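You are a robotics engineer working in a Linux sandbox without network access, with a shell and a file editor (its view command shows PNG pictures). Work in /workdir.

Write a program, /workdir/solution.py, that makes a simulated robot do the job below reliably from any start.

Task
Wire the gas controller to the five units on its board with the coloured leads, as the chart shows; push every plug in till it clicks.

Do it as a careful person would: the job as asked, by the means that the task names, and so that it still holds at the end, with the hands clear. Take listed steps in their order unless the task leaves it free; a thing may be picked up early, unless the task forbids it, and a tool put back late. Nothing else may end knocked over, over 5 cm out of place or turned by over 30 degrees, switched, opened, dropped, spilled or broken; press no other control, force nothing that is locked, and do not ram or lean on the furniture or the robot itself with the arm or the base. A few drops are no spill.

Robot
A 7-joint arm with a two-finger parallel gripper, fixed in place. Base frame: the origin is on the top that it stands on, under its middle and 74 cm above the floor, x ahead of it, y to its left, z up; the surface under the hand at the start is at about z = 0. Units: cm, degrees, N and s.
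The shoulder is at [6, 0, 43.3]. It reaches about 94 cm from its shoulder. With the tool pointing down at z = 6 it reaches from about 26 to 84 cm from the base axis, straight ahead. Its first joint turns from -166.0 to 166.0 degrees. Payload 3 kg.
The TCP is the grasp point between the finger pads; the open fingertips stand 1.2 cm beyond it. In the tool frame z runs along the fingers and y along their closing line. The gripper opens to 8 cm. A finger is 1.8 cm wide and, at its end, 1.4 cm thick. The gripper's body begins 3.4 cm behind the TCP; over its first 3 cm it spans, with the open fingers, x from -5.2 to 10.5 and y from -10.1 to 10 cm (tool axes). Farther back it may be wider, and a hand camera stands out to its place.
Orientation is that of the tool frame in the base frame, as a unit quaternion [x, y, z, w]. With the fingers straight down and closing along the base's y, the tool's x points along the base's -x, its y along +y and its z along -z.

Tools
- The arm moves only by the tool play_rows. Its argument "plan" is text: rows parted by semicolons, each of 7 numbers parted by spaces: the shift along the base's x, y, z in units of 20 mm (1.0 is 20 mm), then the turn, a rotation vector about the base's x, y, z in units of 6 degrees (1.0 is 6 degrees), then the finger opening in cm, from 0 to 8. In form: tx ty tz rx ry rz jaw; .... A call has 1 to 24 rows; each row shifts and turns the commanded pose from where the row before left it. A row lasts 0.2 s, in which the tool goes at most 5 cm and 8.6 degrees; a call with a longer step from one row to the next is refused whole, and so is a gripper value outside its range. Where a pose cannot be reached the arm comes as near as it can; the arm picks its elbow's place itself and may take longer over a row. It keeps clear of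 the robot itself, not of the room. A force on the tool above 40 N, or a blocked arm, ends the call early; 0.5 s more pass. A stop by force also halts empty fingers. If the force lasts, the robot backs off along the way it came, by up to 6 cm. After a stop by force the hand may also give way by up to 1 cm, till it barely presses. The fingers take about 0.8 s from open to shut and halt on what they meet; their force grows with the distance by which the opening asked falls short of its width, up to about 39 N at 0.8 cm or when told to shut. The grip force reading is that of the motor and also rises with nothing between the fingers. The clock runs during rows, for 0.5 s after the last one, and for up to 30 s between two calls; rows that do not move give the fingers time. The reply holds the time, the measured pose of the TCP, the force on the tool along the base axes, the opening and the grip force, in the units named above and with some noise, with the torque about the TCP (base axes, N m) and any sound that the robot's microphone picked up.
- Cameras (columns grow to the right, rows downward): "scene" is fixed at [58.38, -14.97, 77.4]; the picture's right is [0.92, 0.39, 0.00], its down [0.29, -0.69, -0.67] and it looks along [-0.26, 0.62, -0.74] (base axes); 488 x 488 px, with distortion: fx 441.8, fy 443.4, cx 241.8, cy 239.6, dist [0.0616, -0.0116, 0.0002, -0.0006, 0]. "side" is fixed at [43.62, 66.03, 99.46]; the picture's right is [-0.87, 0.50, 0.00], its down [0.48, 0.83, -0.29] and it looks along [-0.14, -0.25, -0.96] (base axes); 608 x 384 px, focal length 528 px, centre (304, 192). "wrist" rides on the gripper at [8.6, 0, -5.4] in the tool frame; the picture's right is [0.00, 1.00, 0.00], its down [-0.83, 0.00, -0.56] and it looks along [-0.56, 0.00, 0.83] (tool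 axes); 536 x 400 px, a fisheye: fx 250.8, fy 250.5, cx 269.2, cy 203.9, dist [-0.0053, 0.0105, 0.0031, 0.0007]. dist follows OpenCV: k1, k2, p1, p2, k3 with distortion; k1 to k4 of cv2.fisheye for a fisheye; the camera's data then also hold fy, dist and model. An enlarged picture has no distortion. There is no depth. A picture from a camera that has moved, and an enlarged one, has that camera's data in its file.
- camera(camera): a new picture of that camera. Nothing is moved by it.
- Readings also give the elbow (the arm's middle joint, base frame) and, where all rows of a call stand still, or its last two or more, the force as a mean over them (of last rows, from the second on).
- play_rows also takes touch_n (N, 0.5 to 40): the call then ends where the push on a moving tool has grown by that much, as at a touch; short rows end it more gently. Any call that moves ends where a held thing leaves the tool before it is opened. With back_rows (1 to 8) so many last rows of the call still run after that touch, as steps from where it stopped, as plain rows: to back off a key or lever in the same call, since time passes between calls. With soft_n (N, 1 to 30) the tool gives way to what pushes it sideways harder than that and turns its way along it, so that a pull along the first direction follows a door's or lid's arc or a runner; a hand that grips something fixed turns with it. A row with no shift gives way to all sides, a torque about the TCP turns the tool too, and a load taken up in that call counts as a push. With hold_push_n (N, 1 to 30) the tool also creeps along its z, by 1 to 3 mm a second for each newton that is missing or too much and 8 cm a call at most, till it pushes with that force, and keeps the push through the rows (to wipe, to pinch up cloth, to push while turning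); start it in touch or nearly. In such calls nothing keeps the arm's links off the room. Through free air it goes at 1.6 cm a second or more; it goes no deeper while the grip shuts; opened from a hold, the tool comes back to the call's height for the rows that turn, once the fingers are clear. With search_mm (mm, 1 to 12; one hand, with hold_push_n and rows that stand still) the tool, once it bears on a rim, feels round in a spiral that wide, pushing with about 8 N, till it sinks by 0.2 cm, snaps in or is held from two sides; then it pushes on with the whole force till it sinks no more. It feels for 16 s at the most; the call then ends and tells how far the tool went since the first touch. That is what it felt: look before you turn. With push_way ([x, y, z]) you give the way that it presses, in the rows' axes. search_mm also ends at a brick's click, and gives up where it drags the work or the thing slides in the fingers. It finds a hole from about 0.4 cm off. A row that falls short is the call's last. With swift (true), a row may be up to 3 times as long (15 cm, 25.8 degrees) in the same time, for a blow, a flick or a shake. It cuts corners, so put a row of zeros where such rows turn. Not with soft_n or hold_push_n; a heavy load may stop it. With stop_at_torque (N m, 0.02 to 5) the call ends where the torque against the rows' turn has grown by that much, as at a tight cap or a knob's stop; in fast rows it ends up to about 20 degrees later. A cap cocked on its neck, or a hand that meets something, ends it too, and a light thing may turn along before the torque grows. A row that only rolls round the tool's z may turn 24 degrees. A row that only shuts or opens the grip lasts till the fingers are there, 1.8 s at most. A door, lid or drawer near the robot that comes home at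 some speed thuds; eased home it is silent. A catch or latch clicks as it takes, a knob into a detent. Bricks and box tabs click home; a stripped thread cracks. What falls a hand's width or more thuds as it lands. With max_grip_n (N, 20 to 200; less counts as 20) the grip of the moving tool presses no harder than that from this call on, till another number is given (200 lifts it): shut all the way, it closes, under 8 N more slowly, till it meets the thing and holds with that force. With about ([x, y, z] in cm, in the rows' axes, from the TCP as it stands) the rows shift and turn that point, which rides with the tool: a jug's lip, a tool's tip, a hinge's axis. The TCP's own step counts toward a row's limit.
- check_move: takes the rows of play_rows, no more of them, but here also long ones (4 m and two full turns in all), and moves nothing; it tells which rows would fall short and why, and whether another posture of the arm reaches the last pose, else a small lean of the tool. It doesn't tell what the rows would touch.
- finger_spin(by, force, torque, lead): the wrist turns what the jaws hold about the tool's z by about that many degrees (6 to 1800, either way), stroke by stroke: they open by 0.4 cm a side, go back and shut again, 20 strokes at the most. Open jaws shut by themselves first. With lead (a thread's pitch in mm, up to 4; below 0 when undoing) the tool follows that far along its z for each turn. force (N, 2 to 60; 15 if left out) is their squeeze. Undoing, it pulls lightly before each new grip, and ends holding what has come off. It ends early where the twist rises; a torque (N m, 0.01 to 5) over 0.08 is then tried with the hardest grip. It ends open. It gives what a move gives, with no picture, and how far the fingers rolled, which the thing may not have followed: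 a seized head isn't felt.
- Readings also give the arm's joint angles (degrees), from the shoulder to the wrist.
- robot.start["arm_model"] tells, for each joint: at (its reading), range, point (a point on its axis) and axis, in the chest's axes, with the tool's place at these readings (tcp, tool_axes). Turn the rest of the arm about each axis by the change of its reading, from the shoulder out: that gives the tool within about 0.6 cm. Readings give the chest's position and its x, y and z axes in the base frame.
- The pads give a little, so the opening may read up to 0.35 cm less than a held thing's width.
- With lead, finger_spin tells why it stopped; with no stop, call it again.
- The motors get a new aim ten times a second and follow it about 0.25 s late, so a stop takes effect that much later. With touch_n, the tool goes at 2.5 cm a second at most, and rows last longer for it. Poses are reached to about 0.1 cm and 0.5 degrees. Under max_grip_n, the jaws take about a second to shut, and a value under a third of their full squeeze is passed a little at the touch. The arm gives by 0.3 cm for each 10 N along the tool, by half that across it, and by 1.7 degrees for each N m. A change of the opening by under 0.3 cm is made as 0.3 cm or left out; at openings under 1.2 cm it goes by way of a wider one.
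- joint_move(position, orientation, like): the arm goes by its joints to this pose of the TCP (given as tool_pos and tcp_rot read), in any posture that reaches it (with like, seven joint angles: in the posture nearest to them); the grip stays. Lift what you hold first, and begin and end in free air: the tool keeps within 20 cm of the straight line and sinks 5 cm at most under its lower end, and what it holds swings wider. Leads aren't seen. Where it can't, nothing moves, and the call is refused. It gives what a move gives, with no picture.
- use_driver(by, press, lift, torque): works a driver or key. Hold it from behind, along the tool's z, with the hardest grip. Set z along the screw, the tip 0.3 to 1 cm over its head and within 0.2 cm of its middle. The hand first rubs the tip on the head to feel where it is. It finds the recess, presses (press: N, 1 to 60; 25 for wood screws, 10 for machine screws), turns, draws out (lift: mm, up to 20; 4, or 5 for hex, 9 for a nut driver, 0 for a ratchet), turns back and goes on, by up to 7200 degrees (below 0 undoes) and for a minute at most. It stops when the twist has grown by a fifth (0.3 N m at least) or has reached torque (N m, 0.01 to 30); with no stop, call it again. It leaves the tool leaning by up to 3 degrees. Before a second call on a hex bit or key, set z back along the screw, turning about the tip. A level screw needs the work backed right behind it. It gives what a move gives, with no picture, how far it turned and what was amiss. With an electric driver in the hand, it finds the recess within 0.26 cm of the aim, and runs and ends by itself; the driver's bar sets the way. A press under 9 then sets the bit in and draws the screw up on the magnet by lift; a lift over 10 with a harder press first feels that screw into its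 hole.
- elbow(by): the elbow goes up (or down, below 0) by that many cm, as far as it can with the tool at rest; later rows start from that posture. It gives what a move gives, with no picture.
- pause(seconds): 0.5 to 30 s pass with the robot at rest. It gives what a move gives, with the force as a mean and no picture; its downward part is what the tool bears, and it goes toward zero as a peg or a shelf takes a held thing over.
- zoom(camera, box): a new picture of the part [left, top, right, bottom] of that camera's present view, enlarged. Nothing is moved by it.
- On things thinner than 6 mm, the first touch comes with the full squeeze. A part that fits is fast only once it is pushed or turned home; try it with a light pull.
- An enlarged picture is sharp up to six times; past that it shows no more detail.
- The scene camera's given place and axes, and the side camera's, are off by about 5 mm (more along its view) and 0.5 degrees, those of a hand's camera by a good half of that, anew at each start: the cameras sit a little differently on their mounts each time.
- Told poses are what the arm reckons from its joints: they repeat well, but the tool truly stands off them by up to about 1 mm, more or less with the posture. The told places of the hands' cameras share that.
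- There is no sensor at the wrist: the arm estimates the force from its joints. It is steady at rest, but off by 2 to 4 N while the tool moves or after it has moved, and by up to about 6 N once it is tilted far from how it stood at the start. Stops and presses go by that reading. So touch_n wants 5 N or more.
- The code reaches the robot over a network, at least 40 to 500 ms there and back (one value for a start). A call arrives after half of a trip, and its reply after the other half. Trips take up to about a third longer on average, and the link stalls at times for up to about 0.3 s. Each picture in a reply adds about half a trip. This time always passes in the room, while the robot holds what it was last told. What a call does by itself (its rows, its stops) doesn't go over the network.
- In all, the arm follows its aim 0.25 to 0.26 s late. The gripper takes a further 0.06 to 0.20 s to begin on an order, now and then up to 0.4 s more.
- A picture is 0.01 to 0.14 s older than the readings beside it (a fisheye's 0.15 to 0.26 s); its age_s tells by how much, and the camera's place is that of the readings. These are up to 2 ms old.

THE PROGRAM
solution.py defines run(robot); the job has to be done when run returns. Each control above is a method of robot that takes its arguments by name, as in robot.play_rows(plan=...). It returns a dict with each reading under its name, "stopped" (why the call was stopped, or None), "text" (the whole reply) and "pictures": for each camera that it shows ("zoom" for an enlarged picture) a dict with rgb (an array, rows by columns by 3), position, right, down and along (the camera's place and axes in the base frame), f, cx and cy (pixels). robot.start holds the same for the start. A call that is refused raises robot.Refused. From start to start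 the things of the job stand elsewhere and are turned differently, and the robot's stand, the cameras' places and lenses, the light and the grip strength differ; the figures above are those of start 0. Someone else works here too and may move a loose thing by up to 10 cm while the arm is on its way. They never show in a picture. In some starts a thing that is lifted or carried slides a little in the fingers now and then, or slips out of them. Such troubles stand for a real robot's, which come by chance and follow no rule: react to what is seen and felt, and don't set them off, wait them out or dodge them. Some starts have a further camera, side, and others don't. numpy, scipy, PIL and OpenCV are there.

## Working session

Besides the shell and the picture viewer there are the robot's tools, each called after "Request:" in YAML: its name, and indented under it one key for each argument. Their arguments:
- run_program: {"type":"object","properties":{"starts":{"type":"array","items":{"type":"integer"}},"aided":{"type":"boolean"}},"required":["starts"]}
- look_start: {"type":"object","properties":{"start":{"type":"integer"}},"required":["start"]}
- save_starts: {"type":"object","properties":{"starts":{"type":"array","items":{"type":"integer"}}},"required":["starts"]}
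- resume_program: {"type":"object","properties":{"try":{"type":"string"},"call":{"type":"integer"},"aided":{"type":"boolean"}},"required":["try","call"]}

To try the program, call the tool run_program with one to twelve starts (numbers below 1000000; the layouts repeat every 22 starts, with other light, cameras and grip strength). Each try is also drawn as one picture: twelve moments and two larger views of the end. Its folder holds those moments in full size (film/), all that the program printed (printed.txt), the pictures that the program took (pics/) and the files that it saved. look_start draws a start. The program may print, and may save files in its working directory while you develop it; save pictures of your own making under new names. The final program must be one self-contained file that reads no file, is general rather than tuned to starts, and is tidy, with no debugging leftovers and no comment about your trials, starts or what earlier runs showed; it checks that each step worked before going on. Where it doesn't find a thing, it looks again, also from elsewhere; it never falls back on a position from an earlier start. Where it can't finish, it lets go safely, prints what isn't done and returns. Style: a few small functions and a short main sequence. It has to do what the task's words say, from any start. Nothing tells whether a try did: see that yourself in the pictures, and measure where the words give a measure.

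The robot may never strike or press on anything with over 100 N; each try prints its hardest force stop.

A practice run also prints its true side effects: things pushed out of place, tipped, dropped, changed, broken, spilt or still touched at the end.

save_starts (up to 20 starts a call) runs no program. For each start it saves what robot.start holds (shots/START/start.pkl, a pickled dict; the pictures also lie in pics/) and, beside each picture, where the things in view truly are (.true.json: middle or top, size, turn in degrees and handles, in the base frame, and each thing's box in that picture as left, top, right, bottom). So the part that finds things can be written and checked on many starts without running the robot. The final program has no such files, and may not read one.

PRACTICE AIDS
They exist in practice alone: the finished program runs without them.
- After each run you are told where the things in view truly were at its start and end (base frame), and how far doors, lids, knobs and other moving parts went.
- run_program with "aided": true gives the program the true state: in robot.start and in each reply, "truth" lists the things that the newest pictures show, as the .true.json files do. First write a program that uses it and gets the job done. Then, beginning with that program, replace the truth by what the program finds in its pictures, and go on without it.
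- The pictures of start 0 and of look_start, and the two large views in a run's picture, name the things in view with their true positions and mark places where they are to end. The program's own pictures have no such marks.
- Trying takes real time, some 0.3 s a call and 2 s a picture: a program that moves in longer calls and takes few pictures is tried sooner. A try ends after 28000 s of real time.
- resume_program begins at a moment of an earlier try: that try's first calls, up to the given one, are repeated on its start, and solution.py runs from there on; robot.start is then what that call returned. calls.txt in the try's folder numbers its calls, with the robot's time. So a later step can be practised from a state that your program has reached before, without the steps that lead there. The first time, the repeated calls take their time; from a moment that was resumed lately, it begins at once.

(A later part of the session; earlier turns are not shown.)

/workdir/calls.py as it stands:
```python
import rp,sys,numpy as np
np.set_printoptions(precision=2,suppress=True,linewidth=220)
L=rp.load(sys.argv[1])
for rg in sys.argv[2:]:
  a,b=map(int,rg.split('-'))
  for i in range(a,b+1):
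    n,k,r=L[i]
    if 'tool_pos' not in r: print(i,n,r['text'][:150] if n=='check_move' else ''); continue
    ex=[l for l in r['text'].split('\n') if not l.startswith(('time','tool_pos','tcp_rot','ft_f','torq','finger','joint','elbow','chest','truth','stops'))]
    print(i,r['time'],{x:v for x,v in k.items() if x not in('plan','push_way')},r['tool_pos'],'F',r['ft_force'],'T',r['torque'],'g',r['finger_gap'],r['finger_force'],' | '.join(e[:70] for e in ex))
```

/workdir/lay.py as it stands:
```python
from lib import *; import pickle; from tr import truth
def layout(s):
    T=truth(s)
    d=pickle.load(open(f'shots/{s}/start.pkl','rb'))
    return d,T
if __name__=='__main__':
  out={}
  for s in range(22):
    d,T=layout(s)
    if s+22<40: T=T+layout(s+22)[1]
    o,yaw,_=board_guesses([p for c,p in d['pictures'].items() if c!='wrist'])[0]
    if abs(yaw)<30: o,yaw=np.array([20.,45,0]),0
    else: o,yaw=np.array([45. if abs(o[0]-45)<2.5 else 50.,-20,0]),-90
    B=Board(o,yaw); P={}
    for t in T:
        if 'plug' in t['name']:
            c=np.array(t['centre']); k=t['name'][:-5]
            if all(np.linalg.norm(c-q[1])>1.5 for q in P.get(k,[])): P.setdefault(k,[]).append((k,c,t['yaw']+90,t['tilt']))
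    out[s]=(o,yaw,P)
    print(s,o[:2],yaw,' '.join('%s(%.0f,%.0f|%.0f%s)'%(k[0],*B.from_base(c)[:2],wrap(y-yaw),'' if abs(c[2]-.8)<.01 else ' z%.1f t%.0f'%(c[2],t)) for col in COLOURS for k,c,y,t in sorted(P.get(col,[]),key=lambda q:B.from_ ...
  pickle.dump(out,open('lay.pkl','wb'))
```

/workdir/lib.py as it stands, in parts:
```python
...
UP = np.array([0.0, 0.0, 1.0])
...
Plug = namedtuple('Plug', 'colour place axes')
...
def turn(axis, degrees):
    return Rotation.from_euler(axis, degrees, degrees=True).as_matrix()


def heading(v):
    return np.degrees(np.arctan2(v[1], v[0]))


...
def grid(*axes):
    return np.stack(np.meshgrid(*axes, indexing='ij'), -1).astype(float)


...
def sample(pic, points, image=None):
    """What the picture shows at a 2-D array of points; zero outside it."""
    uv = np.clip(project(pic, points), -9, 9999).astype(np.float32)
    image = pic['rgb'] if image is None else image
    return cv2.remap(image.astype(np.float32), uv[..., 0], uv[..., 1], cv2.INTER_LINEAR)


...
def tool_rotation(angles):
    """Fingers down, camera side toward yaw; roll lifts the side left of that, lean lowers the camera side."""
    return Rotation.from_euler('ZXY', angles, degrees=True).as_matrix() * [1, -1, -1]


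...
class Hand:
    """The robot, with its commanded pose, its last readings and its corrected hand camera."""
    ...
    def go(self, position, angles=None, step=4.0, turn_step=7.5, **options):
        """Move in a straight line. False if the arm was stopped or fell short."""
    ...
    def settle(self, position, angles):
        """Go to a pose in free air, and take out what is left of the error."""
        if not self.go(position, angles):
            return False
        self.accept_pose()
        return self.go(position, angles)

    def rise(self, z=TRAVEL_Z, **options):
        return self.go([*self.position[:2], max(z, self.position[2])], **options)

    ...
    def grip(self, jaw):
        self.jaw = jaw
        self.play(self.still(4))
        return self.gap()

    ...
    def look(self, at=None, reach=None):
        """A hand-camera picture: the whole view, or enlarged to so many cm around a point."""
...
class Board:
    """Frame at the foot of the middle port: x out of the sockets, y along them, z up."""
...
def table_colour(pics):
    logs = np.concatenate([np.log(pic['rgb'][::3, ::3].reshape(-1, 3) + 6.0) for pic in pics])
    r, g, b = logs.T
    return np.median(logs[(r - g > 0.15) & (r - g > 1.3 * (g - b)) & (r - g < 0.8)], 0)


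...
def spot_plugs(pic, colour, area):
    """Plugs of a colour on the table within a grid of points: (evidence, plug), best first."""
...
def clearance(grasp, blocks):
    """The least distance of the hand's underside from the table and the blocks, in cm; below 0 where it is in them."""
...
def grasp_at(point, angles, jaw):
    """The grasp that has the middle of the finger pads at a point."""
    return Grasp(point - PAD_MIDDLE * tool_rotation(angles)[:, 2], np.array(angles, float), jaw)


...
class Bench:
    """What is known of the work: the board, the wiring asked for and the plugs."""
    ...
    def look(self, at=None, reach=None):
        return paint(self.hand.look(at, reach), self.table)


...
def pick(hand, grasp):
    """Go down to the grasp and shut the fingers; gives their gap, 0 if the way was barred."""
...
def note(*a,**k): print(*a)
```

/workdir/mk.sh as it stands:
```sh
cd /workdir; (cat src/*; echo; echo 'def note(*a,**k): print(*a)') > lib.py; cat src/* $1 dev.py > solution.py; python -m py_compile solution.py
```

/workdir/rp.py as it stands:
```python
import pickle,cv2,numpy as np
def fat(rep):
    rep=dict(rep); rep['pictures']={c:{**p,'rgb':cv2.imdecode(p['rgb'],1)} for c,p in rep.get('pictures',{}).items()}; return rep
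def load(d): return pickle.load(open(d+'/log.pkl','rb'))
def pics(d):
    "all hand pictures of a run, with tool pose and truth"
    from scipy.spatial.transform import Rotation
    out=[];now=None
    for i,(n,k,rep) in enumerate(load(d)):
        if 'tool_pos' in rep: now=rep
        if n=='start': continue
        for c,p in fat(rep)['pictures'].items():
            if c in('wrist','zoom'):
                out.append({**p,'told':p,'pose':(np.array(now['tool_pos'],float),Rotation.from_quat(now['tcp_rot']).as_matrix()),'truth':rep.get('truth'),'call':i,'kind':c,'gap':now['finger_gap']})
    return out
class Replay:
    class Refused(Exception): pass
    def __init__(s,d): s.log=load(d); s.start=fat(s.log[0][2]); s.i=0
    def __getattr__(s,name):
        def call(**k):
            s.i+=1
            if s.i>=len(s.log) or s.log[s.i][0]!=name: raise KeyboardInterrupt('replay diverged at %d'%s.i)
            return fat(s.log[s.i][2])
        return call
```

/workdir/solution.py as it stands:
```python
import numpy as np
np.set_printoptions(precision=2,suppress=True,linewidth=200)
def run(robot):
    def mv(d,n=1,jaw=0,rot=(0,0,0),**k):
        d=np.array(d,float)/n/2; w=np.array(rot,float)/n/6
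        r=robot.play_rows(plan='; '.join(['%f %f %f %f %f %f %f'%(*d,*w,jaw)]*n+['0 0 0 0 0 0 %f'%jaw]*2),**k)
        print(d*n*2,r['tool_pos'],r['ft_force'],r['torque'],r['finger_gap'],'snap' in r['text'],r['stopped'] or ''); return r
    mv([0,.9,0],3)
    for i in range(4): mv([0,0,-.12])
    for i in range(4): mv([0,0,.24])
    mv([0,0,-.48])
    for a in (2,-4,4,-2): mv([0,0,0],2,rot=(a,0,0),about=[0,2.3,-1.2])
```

```bash
cd /workdir && sed -i 's/o,yaw,_=board_guesses/o,yaw=board_guesses/' lay.py && python lay.py | cut -c1-200; ls shots/18/pics; python -c "
from lib import *; import pickle
d=pickle.load(open('shots/18/start.pkl','rb')); p=d['pictures']['scene']
g=grid(np.arange(10,60,.1),np.arange(0,95,.1),[.5])[:,:,0]
im=sample(p,g).astype(np.uint8).copy()
for x in range(10,60,10): cv2.line(im,(0,(x-10)*10),(950,(x-10)*10),(255,255,0),1)
for y in range(0,95,10): cv2.line(im,(y*10,0),(y*10,500),(255,255,0),1)
cv2.imwrite('v/a.png',im[...,::-1])"
```

```text
0 [20. 45.] 0 g(18,-35|-98) g(24,13|82) w(1,-38|-97) w(13,8|75) r(12,-24|-91) r(13,24|89) b(7,-28|-83) b(4,20|90) y(16,-27|-93) y(18,21|87)
1 [20. 45.] 0 g(24,-17|-70) g(14,30|103) w(16,-29|-89) w(12,19|102) r(10,-24|-91) r(10,24|90) b(6,-25|-90) b(6,23|90) y(17,-18|-113) y(25,28|92)
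2 [20. 45.] 0 g(23,-25|-91) g(24,22|89) w(12,-36|-90) w(12,11|90) r(4,-18|-94) r(4,30|90) b(1,-34|-96) b(6,13|94) y(17,-29|-94) y(20,19|86)
3 [20. 45.] 0 g(23,-38|-87) g(20,10|93) w(14,-29|-89) w(14,19|91) r(10,-18|-91) r(11,30|89) b(4,-24|-91) b(5,24|89) y(17,-22|-94) y(20,26|86)
4 [ 50. -20.] -90 g(24,-31|-89) g(24,16|91) w(3,-17|-81) w(6,30|84) r(4,-23|-99) r(7,24|76) b(-1,-37|-103) b(8,10|70) y(9,-26|-100) y(17,21|81)
5 [20. 45.] 0 g(25,-33|-88) g(23,15|92) w(14,-29|-91) w(15,18|89) r(11,-22|-93) r(13,26|87) b(3,-26|-93) b(6,22|87) y(18,-24|-91) y(19,24|89)
6 [20. 45.] 0 g(26,-20|-78) g(24,28|87) w(7,-32|-62) w(3,13|115 z0.9 t87) r(1,-24|-95) r(10,23|83) b(23,-8|-27) b(5,30|87) y(21,-28|-85) y(19,20|93)
7 [ 50. -20.] -90 g(19,-30|-93) g(23,18|85) w(15,-15|-89) w(14,33|91) r(9,-22|-90) r(9,26|90) b(4,-20|-91) b(4,28|89) y(24,-20|-104) y(16,25|92)
8 [20. 45.] 0 g(5,-25|-134) g(20,18|81) w(15,-35|-87) w(10,13|98) r(10,-15|-91) r(15,32|83) b(3,-23|-94) b(3,24|90) y(20,-17|-93) y(22,30|90)
9 [20. 45.] 0 g(20,-15|-83) g(14,32|97) w(17,-29|-87) w(10,18|105) r(4,-26|-88) r(6,22|81) b(6,-15|-89) b(8,32|90) y(8,-22|-96) y(13,25|84)
10 [20. 45.] 0 g(16,-34|-97) g(22,14|83) w(7,-33|-92) w(3,14|101) r(9,-21|-93) r(12,27|87) b(3,-23|-87) b(5,24|105) y(19,-26|-97) y(25,22|83)
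11 [20. 45.] 0 g(22,-19|-94) g(25,28|80) w(14,-32|-88) w(12,16|90) r(8,-15|-97) r(14,32|80) b(4,-21|-89) b(4,27|91) y(20,-25|-93) y(28,22|68)
12 [20. 45.] 0 g(12,-38|-100) g(19,9|84) w(10,-30|-89) w(15,17|88) r(13,-24|-74) r(16,22|58) b(5,-22|-91) b(5,26|89) y(18,-11|-84) y(7,35|100)
13 [20. 45.] 0 g(21,-29|-98) g(27,19|82) w(14,-36|-93) w(15,11|106) r(10,-15|-88) r(9,33|92) b(5,-24|-91) b(6,24|89) y(11,-27|-80 z0.9 t83) y(19,19|78)
14 [20. 45.] 0 g(27,-24|-86) g(24,24|94) w(10,-34|-95) w(14,14|85) r(8,-25|-94) r(12,23|86) b(5,-25|-90) b(5,23|90) y(20,-28|-88) y(18,19|92)
15 [20. 45.] 0 g(11,-36|-104) g(22,10|76) w(11,-29|-93) w(13,19|88) r(9,-14|-97) r(15,33|84) b(4,-24|-91) b(5,24|89) y(8,-21|-114) y(17,25|82)
16 [20. 45.] 0 g(25,-28|-93) g(27,20|87) w(8,-34|-98) w(15,13|82) r(14,-25|-107) r(9,20|83) b(5,-28|-89) b(4,20|91) y(20,-28|-87) y(17,20|93)
17 [20. 45.] 0 g(27,-31|-87) g(24,17|93) w(19,-35|-81) w(4,8|131 z1.0 t88) r(12,-27|-87) r(11,21|94) b(3,-29|-93) b(5,18|87) y(22,-30|-84) y(17,18|96)
18 [20. 45.] 0 g(23,-24|-94) g(27,24|86) w(14,-28|-92) w(16,20|88) r(9,-20|-88) r(7,28|92) b(2,-14|-176 z0.9 t90) b(5,34|127 z0.9 t90) y(4,-34|-87) y(6,14|83 z1.1 t90)
19 [20. 45.] 0 g(22,-14|-83) g(14,33|98) w(-0,-37|-103) w(12,9|76) r(12,-23|-89) r(11,25|90) b(6,-29|-77) b(8,17|81) y(19,-23|-89) y(19,24|96)
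20 [ 45. -20.] -90 g(20,-14|-94) g(18,33|94) w(10,-29|-94) w(13,19|87) r(3,-17|-110) r(6,30|88) b(5,-23|-90) b(8,20|123 z0.9 t86) y(24,-32|-82) y(17,15|98)
21 [20. 45.] 0 g(23,-24|-97) g(29,23|83) w(14,-39|-78) w(2,7|104) r(10,-16|-92) r(10,32|90) b(5,-32|-88) b(3,16|94) y(7,-30|-114) y(12,17|89)
000_scene.json
000_scene.png
000_scene.true.json
000_side.json
000_side.png
000_side.true.json
000_wrist.json
000_wrist.png
000_wrist.true.json
```

View /workdir/v/a.png

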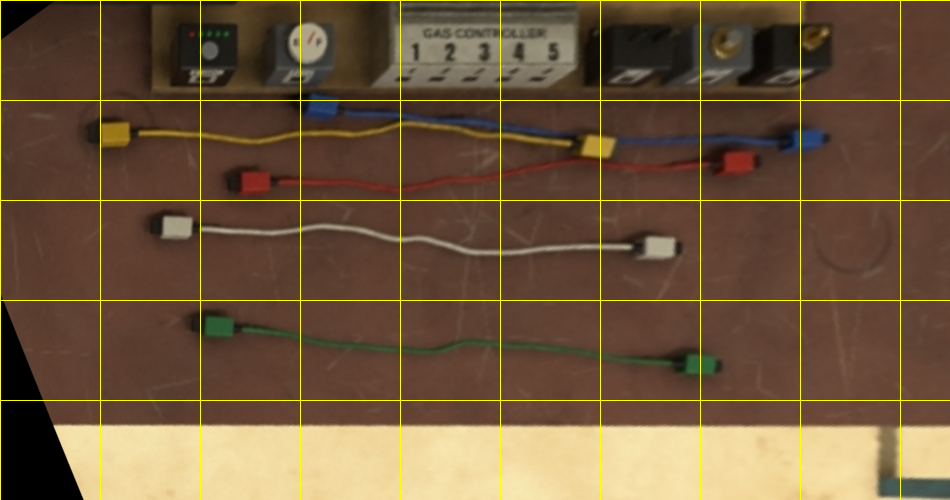

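```bash
cd /workdir && cat > x3.py <<'EOF'

def run(robot):
    hand=Hand(robot); board=Board((20,45,0),0)
    hand.go([40,21,22],(0,0,0)); table=table_colour([hand.look()]); bench=Bench(hand,board,table,{})
    where=np.array([43,21,.8])
    def locate(tag):
        nonlocal where
        hand.jaw=8; hand.rise(); hand.go([where[0]+2,where[1]+2,14],(0,0,0))
        pic=bench.look(); T=[t for t in robot.log[-1][2]['truth'] if t['name']=='green plug']
        t=min(T,key=lambda t:np.linalg.norm(t['centre']-where)); c=np.array(t['centre'])
        area=[*c[:2],0.8]+grid(*[np.arange(-4,4,0.2)]*2,[0])[:,:,0]
        p=spot_plugs(pic,'green',area)[0][1]; where=c-.33*p.axes[:,0]
        note(tag,[(t['centre'],t['foot_top_z']) for t in T],'head %.0f'%heading(p.axes[:,0]))
        return Plug('green',where,turn('z',heading(p.axes[:,0])))
    def tip(p,s,h0,rise,run=2.4,step=.25):
        a=(heading(-p.axes[:,0]),0,0); way=s*p.axes[:,1]; hand.jaw=7
        st=np.array([*p.place[:2],h0+1.2])+way*(3.5-1.1)
        hand.go(st+4*UP,a); hand.settle(st,a)
        hand.go(st+way*.25,step=step); hand.go(st+way*1.15+rise*UP,step=step); hand.go(st+way*run+rise*1.2*UP,step=step)
    def boot(p,s,back,z,roll,lean):
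        yaw=heading(-p.axes[:,0]); g=grasp_at(p.place-back*p.axes[:,0]+(0.1 if back<3 else 0)*UP,(yaw,-s*17,0),2.4)
        gap=pick(hand,g); hand.go([*hand.position[:2],z+1],step=1); hand.go(hand.position,(yaw,s*roll,lean),turn_step=5); hand.go([*hand.position[:2],z],step=.5,touch_n=12)
        bench.look(); T=[t for t in robot.log[-1][2]['truth'] if t['name']=='green plug']
        note('  held gap',gap,hand.gap(),[(t['centre'],t['foot_top_z'],t['tilt']) for t in T],np.round(hand.now['joint angles']))
        hand.grip(3); hand.go(hand.position-3*tool_rotation(hand.angles)[:,2],step=1)
    p=locate('start')
    tip(p,1,1.0,.7); p=locate('tip+ h1.0')
    tip(p,-1,1.2,.6); p=locate('tip- h1.2')
    boot(p,1,2.6,4.5,40,-25); p=locate('boot+ 40')
    tip(p,1,1.3,.6); p=locate('tip+ h1.3')
    boot(p,-1,2.6,4.5,40,-25); p=locate('boot- 40')
    boot(p,-1,2.6,4.5,40,-25); p=locate('boot- 40')
    tip(p,-1,1.0,.9); p=locate('tip- h1.0')
    tip(p,-1,1.3,.6,step=1.2); p=locate('tip- fast')
EOF
sh mk.sh x3.py
```

```text
(no output)
```

Request:
run_program:
  starts: [18]
  aided: true

```text
start 18: the program ran to its end; ended at 223 s after 96 calls; force stops 0; side effects: none; picture: runs/016_start18/film.png
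truly, at the start (base frame, cm): white lead middle [34.6, 41.1, 0.3]; white plug middle [33.6, 17.2, 0.8], turned 178.0 degrees; white plug middle [35.6, 64.9, 0.8], turned -2.0 degrees; green lead middle [45.3, 45.1, 0.3]; green plug middle [43.4, 21.3, 0.8], turned 176.0 degrees; green plug middle [47.1, 68.9, 0.8], turned -4.0 degrees; blue lead middle [23.9, 55.2, 0.7]; blue plug middle [21.7, 31.3, 0.9], turned 94.0 degrees; blue plug middle [25.0, 79.1, 0.9], turned 37.0 degrees; red lead middle [28.2, 48.7, 0.3]; red plug middle [29.2, 24.8, 0.8], turned -178.0 degrees; red plug middle [27.2, 72.6, 0.8], turned 2.0 degrees; yellow lead middle [24.2, 35.0, 0.4]; yellow plug middle [24.4, 11.1, 0.8], turned -177.0 degrees; yellow plug middle [25.7, 58.7, 1.1], turned -7.0 degrees; wiring chart middle [-4.9, 53.8, 13.3], turned 92.0 degrees
truly, at the end (base frame, cm): white lead middle [34.6, 41.1, 0.3]; white plug middle [33.6, 17.2, 0.8], turned 178.0 degrees; white plug middle [35.6, 64.9, 0.8], turned -2.0 degrees; green lead middle [45.3, 45.1, 0.3]; green plug middle [43.2, 21.3, 0.8], turned 173.0 degrees; green plug middle [47.1, 69.0, 0.8], turned -4.0 degrees; blue lead middle [23.9, 55.2, 0.7]; blue plug middle [21.7, 31.3, 0.9], turned 94.0 degrees; blue plug middle [25.0, 79.1, 0.9], turned 37.0 degrees; red lead middle [28.2, 48.7, 0.3]; red plug middle [29.2, 24.8, 0.8], turned -178.0 degrees; red plug middle [27.2, 72.6, 0.8], turned 2.0 degrees; yellow lead middle [24.2, 35.0, 0.4]; yellow plug middle [24.4, 11.1, 0.8], turned -177.0 degrees; yellow plug middle [25.7, 58.7, 1.1], turned -7.0 degrees
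```

```bash
cd /workdir && cat runs/016_start18/notes.txt | cut -c1-220
```

```text
6 start [([43.4, 21.3, 0.8], [0.0, 1.6]), ([47.1, 68.9, 0.8], [0.0, 1.6])] head -98
17 tip+ h1.0 [([44.4, 21.2, 0.8], [0.0, 1.6]), ([47.1, 68.9, 0.8], [0.0, 1.6])] head -96
28 tip- h1.2 [([43.8, 21.2, 0.8], [0.0, 1.6]), ([47.1, 68.9, 0.8], [0.0, 1.6])] head -99
33    ! stopped in row 6: the force on the tool changed by as much as was asked; the commanded pose now lies on the row's line, as far along as the tool got [0.0, 0.5, 1.5] [44.1 24.1  1.9]
37   held gap 0 2.44 [([43.8, 21.2, 0.8], [0.0, 1.6], 90), ([47.1, 68.9, 0.8], [0.0, 1.6], 90)] [ 38.  47. -18. 120.  66.  63.  74.]
43 boot+ 40 [([43.8, 21.2, 0.8], [0.0, 1.6]), ([47.1, 68.9, 0.8], [0.0, 1.6])] head -98
52 tip+ h1.3 [([44.5, 21.2, 0.8], [0.0, 1.6]), ([47.1, 68.9, 0.8], [0.0, 1.6])] head -95
56    ! stopped in row 6: the force on the tool changed by as much as was asked; the commanded pose now lies on the row's line, as far along as the tool got [1.1, -1.4, 4.0] [45. 24.  2.]
58    ! w 13 (row 13: joint 5 at its end (1 is at the shoulder); short by 0.0 cm and 5.0 degrees) [-1.6, -0.1, -0.3] [45.  24.1  5.5]
60   held gap 0 2.44 [([44.5, 21.2, 0.8], [0.0, 1.6], 90), ([47.1, 68.9, 0.8], [0.0, 1.6], 90)] [ -54.   82.   52.  139. -164.   47. -152.]
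65 boot- 40 [([44.5, 21.2, 0.8], [0.0, 1.6]), ([47.1, 68.9, 0.8], [0.0, 1.6])] head -95
69    ! stopped in row 6: the force on the tool changed by as much as was asked; the commanded pose now lies on the row's line, as far along as the tool got [-1.2, 0.1, 1.7] [44.9 24.1  2. ]
71    ! w 13 (row 13: joint 5 at its end (1 is at the shoulder); short by 0.0 cm and 5.0 degrees) [-1.5, 1.2, 2.1] [44.9 24.1  5.5]
73   held gap 0 2.42 [([44.5, 21.2, 0.8], [0.0, 1.6], 90), ([47.1, 68.9, 0.8], [0.0, 1.6], 90)] [ -53.   81.   52.  139. -164.   48. -151.]
78 boot- 40 [([44.5, 21.2, 0.8], [0.0, 1.6]), ([47.1, 68.9, 0.8], [0.0, 1.6])] head -95
87 tip- h1.0 [([43.8, 21.3, 0.8], [0.0, 1.6]), ([47.1, 69.0, 0.8], [0.0, 1.6])] head -97
96 tip- fast [([43.2, 21.3, 0.8], [0.0, 1.6]), ([47.1, 69.0, 0.8], [0.0, 1.6])] head -100
```

```bash
cd /workdir && python - <<'EOF'
s=open('x3.py').read()
s=s[:s.index("    def boot(")]+'''    def boot(p,s,back,pre,z,roll,lean):
        yaw=heading(-p.axes[:,0]); pt=p.place-back*p.axes[:,0]; a=(yaw,-s*pre,0); jaw=1.5 if pre else 2.0
        g=grasp_at(np.array([*pt[:2],.85]),a,jaw)
        g.position[2]+=0.1-min(clearance(g,[(0,0,0,1,1,1)]),0.1)
        gap=pick(hand,g); hand.go([*hand.position[:2],z+1],step=1); hand.go(hand.position,(yaw,s*roll,lean),turn_step=5); hand.go([*hand.position[:2],z],step=.5,touch_n=12)
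        bench.look(); T=[t for t in robot.log[-1][2]['truth'] if t['name']=='green plug']
        note('  held gap',gap,hand.gap(),[(t['centre'],t['foot_top_z'],t['tilt']) for t in T],np.round(hand.now['joint angles']))
        hand.grip(3); hand.go(hand.position-3*tool_rotation(hand.angles)[:,2],step=1)
    p=locate('start')
    boot(p,1,2.6,15,7.3,55,-20); p=locate('boot 15/55')
    tip(p,-1,1.1,.6); p=locate('tip- h1.1')
    boot(p,1,5.5,0,8.5,62,-30); p=locate('cord 62')
    tip(p,1,1.3,.6); p=locate('tip+ h1.3')
    boot(p,1,2.6,0,8.5,65,-20); p=locate('boot 65')
    boot(p,1,2.6,15,4.7,40,-20); p=locate('boot 15/40')
    boot(p,1,2.6,15,7.3,55,-20); p=locate('boot 15/55')
    boot(p,1,8,0,9.5,72,-30); p=locate('cord 72')
'''
open('x3.py','w').write(s)
EOF
sh mk.sh x3.py
```

```text
(no output)
```

Request:
run_program:
  starts: [18]
  aided: true

```text
start 18: the program ran to its end; ended at 246 s after 109 calls; force stops 0; side effects: wl green lead a on the floor; wl green lead b on the floor; picture: runs/017_start18/film.png
truly, at the start (base frame, cm): white lead middle [34.6, 41.1, 0.3]; white plug middle [33.6, 17.2, 0.8], turned 178.0 degrees; white plug middle [35.6, 64.9, 0.8], turned -2.0 degrees; green lead middle [45.3, 45.1, 0.3]; green plug middle [43.4, 21.3, 0.8], turned 176.0 degrees; green plug middle [47.1, 68.9, 0.8], turned -4.0 degrees; blue lead middle [23.9, 55.2, 0.7]; blue plug middle [21.7, 31.3, 0.9], turned 94.0 degrees; blue plug middle [25.0, 79.1, 0.9], turned 37.0 degrees; red lead middle [28.2, 48.7, 0.3]; red plug middle [29.2, 24.8, 0.8], turned -178.0 degrees; red plug middle [27.2, 72.6, 0.8], turned 2.0 degrees; yellow lead middle [24.2, 35.0, 0.4]; yellow plug middle [24.4, 11.1, 0.8], turned -177.0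 degrees; yellow plug middle [25.7, 58.7, 1.1], turned -7.0 degrees; wiring chart middle [-4.9, 53.8, 13.3], turned 92.0 degrees
truly, at the end (base frame, cm): white lead middle [34.6, 41.1, 0.3]; white plug middle [33.6, 17.2, 0.8], turned 178.0 degrees; white plug middle [35.6, 64.9, 0.8], turned -2.0 degrees; green lead middle [64.3, 67.7, -73.6]; green plug middle [53.0, 87.8, -73.1], turned 44.0 degrees; green plug middle [64.7, 45.2, -73.1], turned 163.0 degrees; blue lead middle [23.9, 55.2, 0.7]; blue plug middle [21.7, 31.3, 0.9], turned 94.0 degrees; blue plug middle [25.0, 79.1, 0.9], turned 37.0 degrees; red lead middle [28.2, 48.7, 0.3]; red plug middle [29.2, 24.8, 0.8], turned -178.0 degrees; red plug middle [27.2, 72.6, 0.8], turned 2.0 degrees; yellow lead middle [24.2, 35.0, 0.4]; yellow plug middle [24.4, 11.1, 0.8], turned -177.0 degrees; yellow plug middle [25.7, 58.7, 1.1], turned -7.0 degrees
Traceback (most recent call last):
  File "solution.py", line 967, in run
    try: _run(rec)
         ~~~~^^^^^
  File "solution.py", line 937, in run
    boot(p,1,8,0,9.5,72,-30); p=locate('cord 72')
                                ~~~~~~^^^^^^^^^^^
  File "solution.py", line 913, in locate
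    p=spot_plugs(pic,'green',area)[0][1]; where=c-.33*p.axes[:,0]
      ~~~~~~~~~~~~~~~~~~~~~~~~~~~~^^^
IndexError: list index out of range
```

```bash
cd /workdir && cat runs/017_start18/notes.txt | cut -c1-220
```

```text
6 start [([43.4, 21.3, 0.8], [0.0, 1.6]), ([47.1, 68.9, 0.8], [0.0, 1.6])] head -98
16   held gap 0.43 0.45 [([41.8, 22.0, 6.2], [4.7, 7.7], 78), ([47.0, 68.0, 0.9], [0.0, 1.7], 90)] [ 44.  52. -28. 111.  60.  86.  83.]
22 boot 15/55 [([41.6, 20.6, 0.8], [0.0, 1.6]), ([47.0, 68.0, 0.8], [0.0, 1.6])] head -104
31 tip- h1.1 [([40.9, 20.8, 0.8], [0.0, 1.6]), ([47.0, 68.0, 0.8], [0.0, 1.6])] head -107
40   held gap 0.32 0.3 [([39.3, 22.7, 5.6], [3.5, 7.6], 56), ([47.0, 66.2, 0.8], [0.0, 1.6], 90)] [ -56.   92.   58.  122.  -32.   53. -209.]
45 cord 62 [([44.8, 16.9, 0.8], [0.0, 1.6]), ([46.9, 64.7, 0.8], [0.0, 1.6])] head -92
54 tip+ h1.3 [([45.5, 16.9, 0.8], [0.0, 1.6]), ([46.9, 64.7, 0.8], [0.0, 1.6])] head -93
62    ! w 1 (row 1: joint 2, 7 at its end (1 is at the shoulder); short by 0.7 cm and 1.0 degrees) [-1.8, -2.3, 2.9] [45.4 19.9  9.9]
63   held gap 0.51 0.49 [([44.0, 17.4, 9.2], [7.7, 10.7], 81), ([46.8, 63.3, 0.8], [0.0, 1.6], 90)] [ -53.   99.   69.  104.  -42.   91. -209.]
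67     ['heard: thud']
68 boot 65 [([49.3, 13.3, 0.8], [0.0, 1.6]), ([46.7, 61.1, 0.8], [0.0, 1.6])] head -89
75    ! w 7 (row 7: joint 2, 7 at its end (1 is at the shoulder); short by 0.2 cm and 5.0 degrees) [0.4, -0.5, 1.4] [49.1 16.3  5.7]
77   held gap 0.48 0.49 [([48.8, 13.7, 3.3], [1.9, 4.8], 82), ([46.7, 60.9, 0.8], [0.0, 1.6], 90)] [ -62.   93.   66.  125.  -91.   69. -209.]
82 boot 15/40 [([48.3, 13.3, 0.8], [0.0, 1.6]), ([46.7, 60.9, 0.8], [0.0, 1.6])] head -97
86    ! stopped in row 8: the force on the tool changed by as much as was asked; the commanded pose now lies on the row's line, as far along as the tool got [-1.0, 0.0, 3.0] [48.5 16.2  1.8]
88    ! w 14 (row 14: joint 2, 7 at its end (1 is at the shoulder); short by 0.2 cm and 5.0 degrees) [-1.2, -1.7, 2.4] [48.3 16.4  8.5]
90   held gap 0 1.47 [([48.3, 13.3, 0.8], [0.0, 1.6], 90), ([46.7, 60.9, 0.8], [0.0, 1.6], 90)] [ -60.   99.   70.  112.  -61.   83. -209.]
92    ! w 3 (row 3: joint 2, 7 at its end (1 is at the shoulder); short by 1.0 cm and 1.0 degrees) [-2.1, -1.4, 2.7] [49.4 15.8  8.8]
95 boot 15/55 [([48.3, 13.3, 0.8], [0.0, 1.6]), ([46.7, 60.9, 0.8], [0.0, 1.6])] head -97
102    ! w 14 (row 14: joint 2, 7 at its end (1 is at the shoulder); short by 0.2 cm and 5.0 degrees) [-2.6, -3.7, 2.0] [49.2 21.7 10.8]
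103    ! w 3 (row 3: joint 2, 7 at its end (1 is at the shoulder); short by 0.6 cm and 1.0 degrees) [-2.6, -3.0, 2.8] [49.1 21.8 10. ]
104   held gap 0.36 0.34 [([46.3, 16.6, 4.1], [1.8, 6.5], 34), ([46.8, 59.3, 0.8], [0.0, 1.6], 90)] [ -52.   99.   70.  104.  -42.   82. -209.]
108     ['heard: thud, thud']
```

```bash
cd /workdir && tail -12 runs/015_start20/solution.py; cat runs/015_start20/printed.txt | cut -c1-200; python calls.py runs/013_start20 148-157 | cut -c1-330
```

```text
import numpy as np
np.set_printoptions(precision=2,suppress=True,linewidth=200)
def run(robot):
    def mv(d,n=1,jaw=0,rot=(0,0,0),**k):
        d=np.array(d,float)/n/2; w=np.array(rot,float)/n/6
        r=robot.play_rows(plan='; '.join(['%f %f %f %f %f %f %f'%(*d,*w,jaw)]*n+['0 0 0 0 0 0 %f'%jaw]*2),**k)
        print(d*n*2,r['tool_pos'],r['ft_force'],r['torque'],r['finger_gap'],'snap' in r['text'],r['stopped'] or ''); return r
    mv([0,.9,0],3)
    for i in range(4): mv([0,0,-.12])
    for i in range(4): mv([0,0,.24])
    mv([0,0,-.48])
    for a in (2,-4,4,-2): mv([0,0,0],2,rot=(a,0,0),about=[0,2.3,-1.2])
[0.  0.9 0. ] [59.96, -21.79, 4.74] [3.3, -19.5, -4.0] [0.23, 0.09, -0.06] 1.74 False 
[ 0.    0.   -0.12] [59.96, -21.79, 4.74] [2.3, -19.1, -1.4] [0.24, 0.11, -0.09] 1.74 False 
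[ 0.    0.   -0.12] [59.95, -21.79, 4.74] [0.9, -18.6, 1.2] [0.25, 0.1, -0.1] 1.74 False 
[ 0.    0.   -0.12] [59.96, -21.79, 4.74] [-0.3, -18.1, 3.9] [0.22, 0.09, -0.07] 1.74 False 
[ 0.    0.   -0.12] [59.96, -21.78, 4.74] [-2.5, -17.3, 8.5] [0.24, 0.09, -0.05] 1.74 False 
[0.   0.   0.24] [59.96, -21.78, 4.74] [0.8, -18.3, 1.4] [0.22, 0.13, -0.11] 1.74 False 
[0.   0.   0.24] [59.95, -21.78, 4.74] [3.1, -19.3, -3.5] [0.22, 0.15, -0.12] 1.74 False 
[0.   0.   0.24] [59.95, -21.78, 4.74] [4.8, -20.0, -8.6] [0.17, -0.04, -0.01] 1.74 False 
[0.   0.   0.24] [59.94, -21.77, 4.74] [8.8, -21.4, -16.4] [0.1, -0.04, -0.19] 1.74 False 
[ 0.    0.   -0.48] [59.94, -21.77, 4.74] [3.1, -19.3, -4.1] [0.14, -0.05, -0.14] 1.74 False 
[0. 0. 0.] [59.95, -21.67, 4.67] [2.9, -14.4, -1.1] [-0.18, 0.19, -0.12] 1.74 True 
[0. 0. 0.] [59.94, -21.62, 4.73] [4.0, -17.6, -4.2] [0.15, 0.2, 0.05] 1.74 False 
[0. 0. 0.] [59.94, -21.65, 4.62] [4.5, -14.3, -5.2] [-0.1, 0.12, 0.03] 1.74 False 
[0. 0. 0.] [59.95, -21.63, 4.69] [5.9, -14.7, -4.8] [0.0, 0.05, 0.15] 1.74 False 
148 251.6 {} [59.94, -24.5, 4.51] F [0.5, -0.7, 1.8] T [0.1, 0.18, -0.02] g 1.77 26.3 mean force: [0.42, -0.74, 1.63]
149 252.8 {} [59.93, -24.49, 4.59] F [0.7, 0.1, 0.4] T [-0.04, 0.18, -0.11] g 1.77 26.2 mean force: [0.67, 0.13, 0.51]
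150 254.8 {'touch_n': 8} [59.92, -23.38, 4.57] F [1.3, -0.4, 0.6] T [-0.06, 0.26, 0.01] g 1.77 26.2 mean force: [1.12, -0.42, 0.56]
151 262.2 {'hold_push_n': 30, 'search_mm': 4} [59.98, -21.81, 4.74] F [0.3, -2.3, -0.8] T [0.26, 0.04, -0.06] g 1.74 26.0 mean force: [0.41, -9.79, -0.18] | the tool went since the first touch: [0.03, 0.82, 0.12] | stopped in row 10: it sank and bears again, or is held from two sides;
152 264.9 {'hold_push_n': 30} [59.95, -21.77, 4.74] F [7.6, -30.4, -5.7] T [0.04, 0.11, -0.01] g 1.74 26.1 mean force: [6.3, -26.55, -4.89]
153 266.1 {} [59.96, -21.77, 4.74] F [0.0, -20.3, -0.4] T [-0.02, -0.03, -0.05] g 1.74 26.0 mean force: [-0.01, -20.07, -0.15]
154 267.3 {} [59.97, -21.77, 4.73] F [-1.9, -15.8, 0.9] T [0.06, 0.08, -0.02] g 1.74 26.0 mean force: [-2.07, -15.81, 0.96]
155 268.5 {} [59.97, -21.77, 4.73] F [-1.1, -11.9, 1.0] T [0.1, 0.07, -0.04] g 1.74 25.9 mean force: [-1.34, -11.84, 1.18]
156 269.8 {} [59.97, -21.77, 4.72] F [-0.9, -9.6, -0.8] T [0.1, 0.05, -0.05] g 1.74 26.5 mean force: [-0.44, -9.71, -0.84]
157 272.0 {} [59.99, -24.1, 4.52] F [0.6, 1.7, 0.0] T [-0.21, 0.36, 0.15] g 1.74 26.2 mean force: [1.0, 1.61, 0.32]
```

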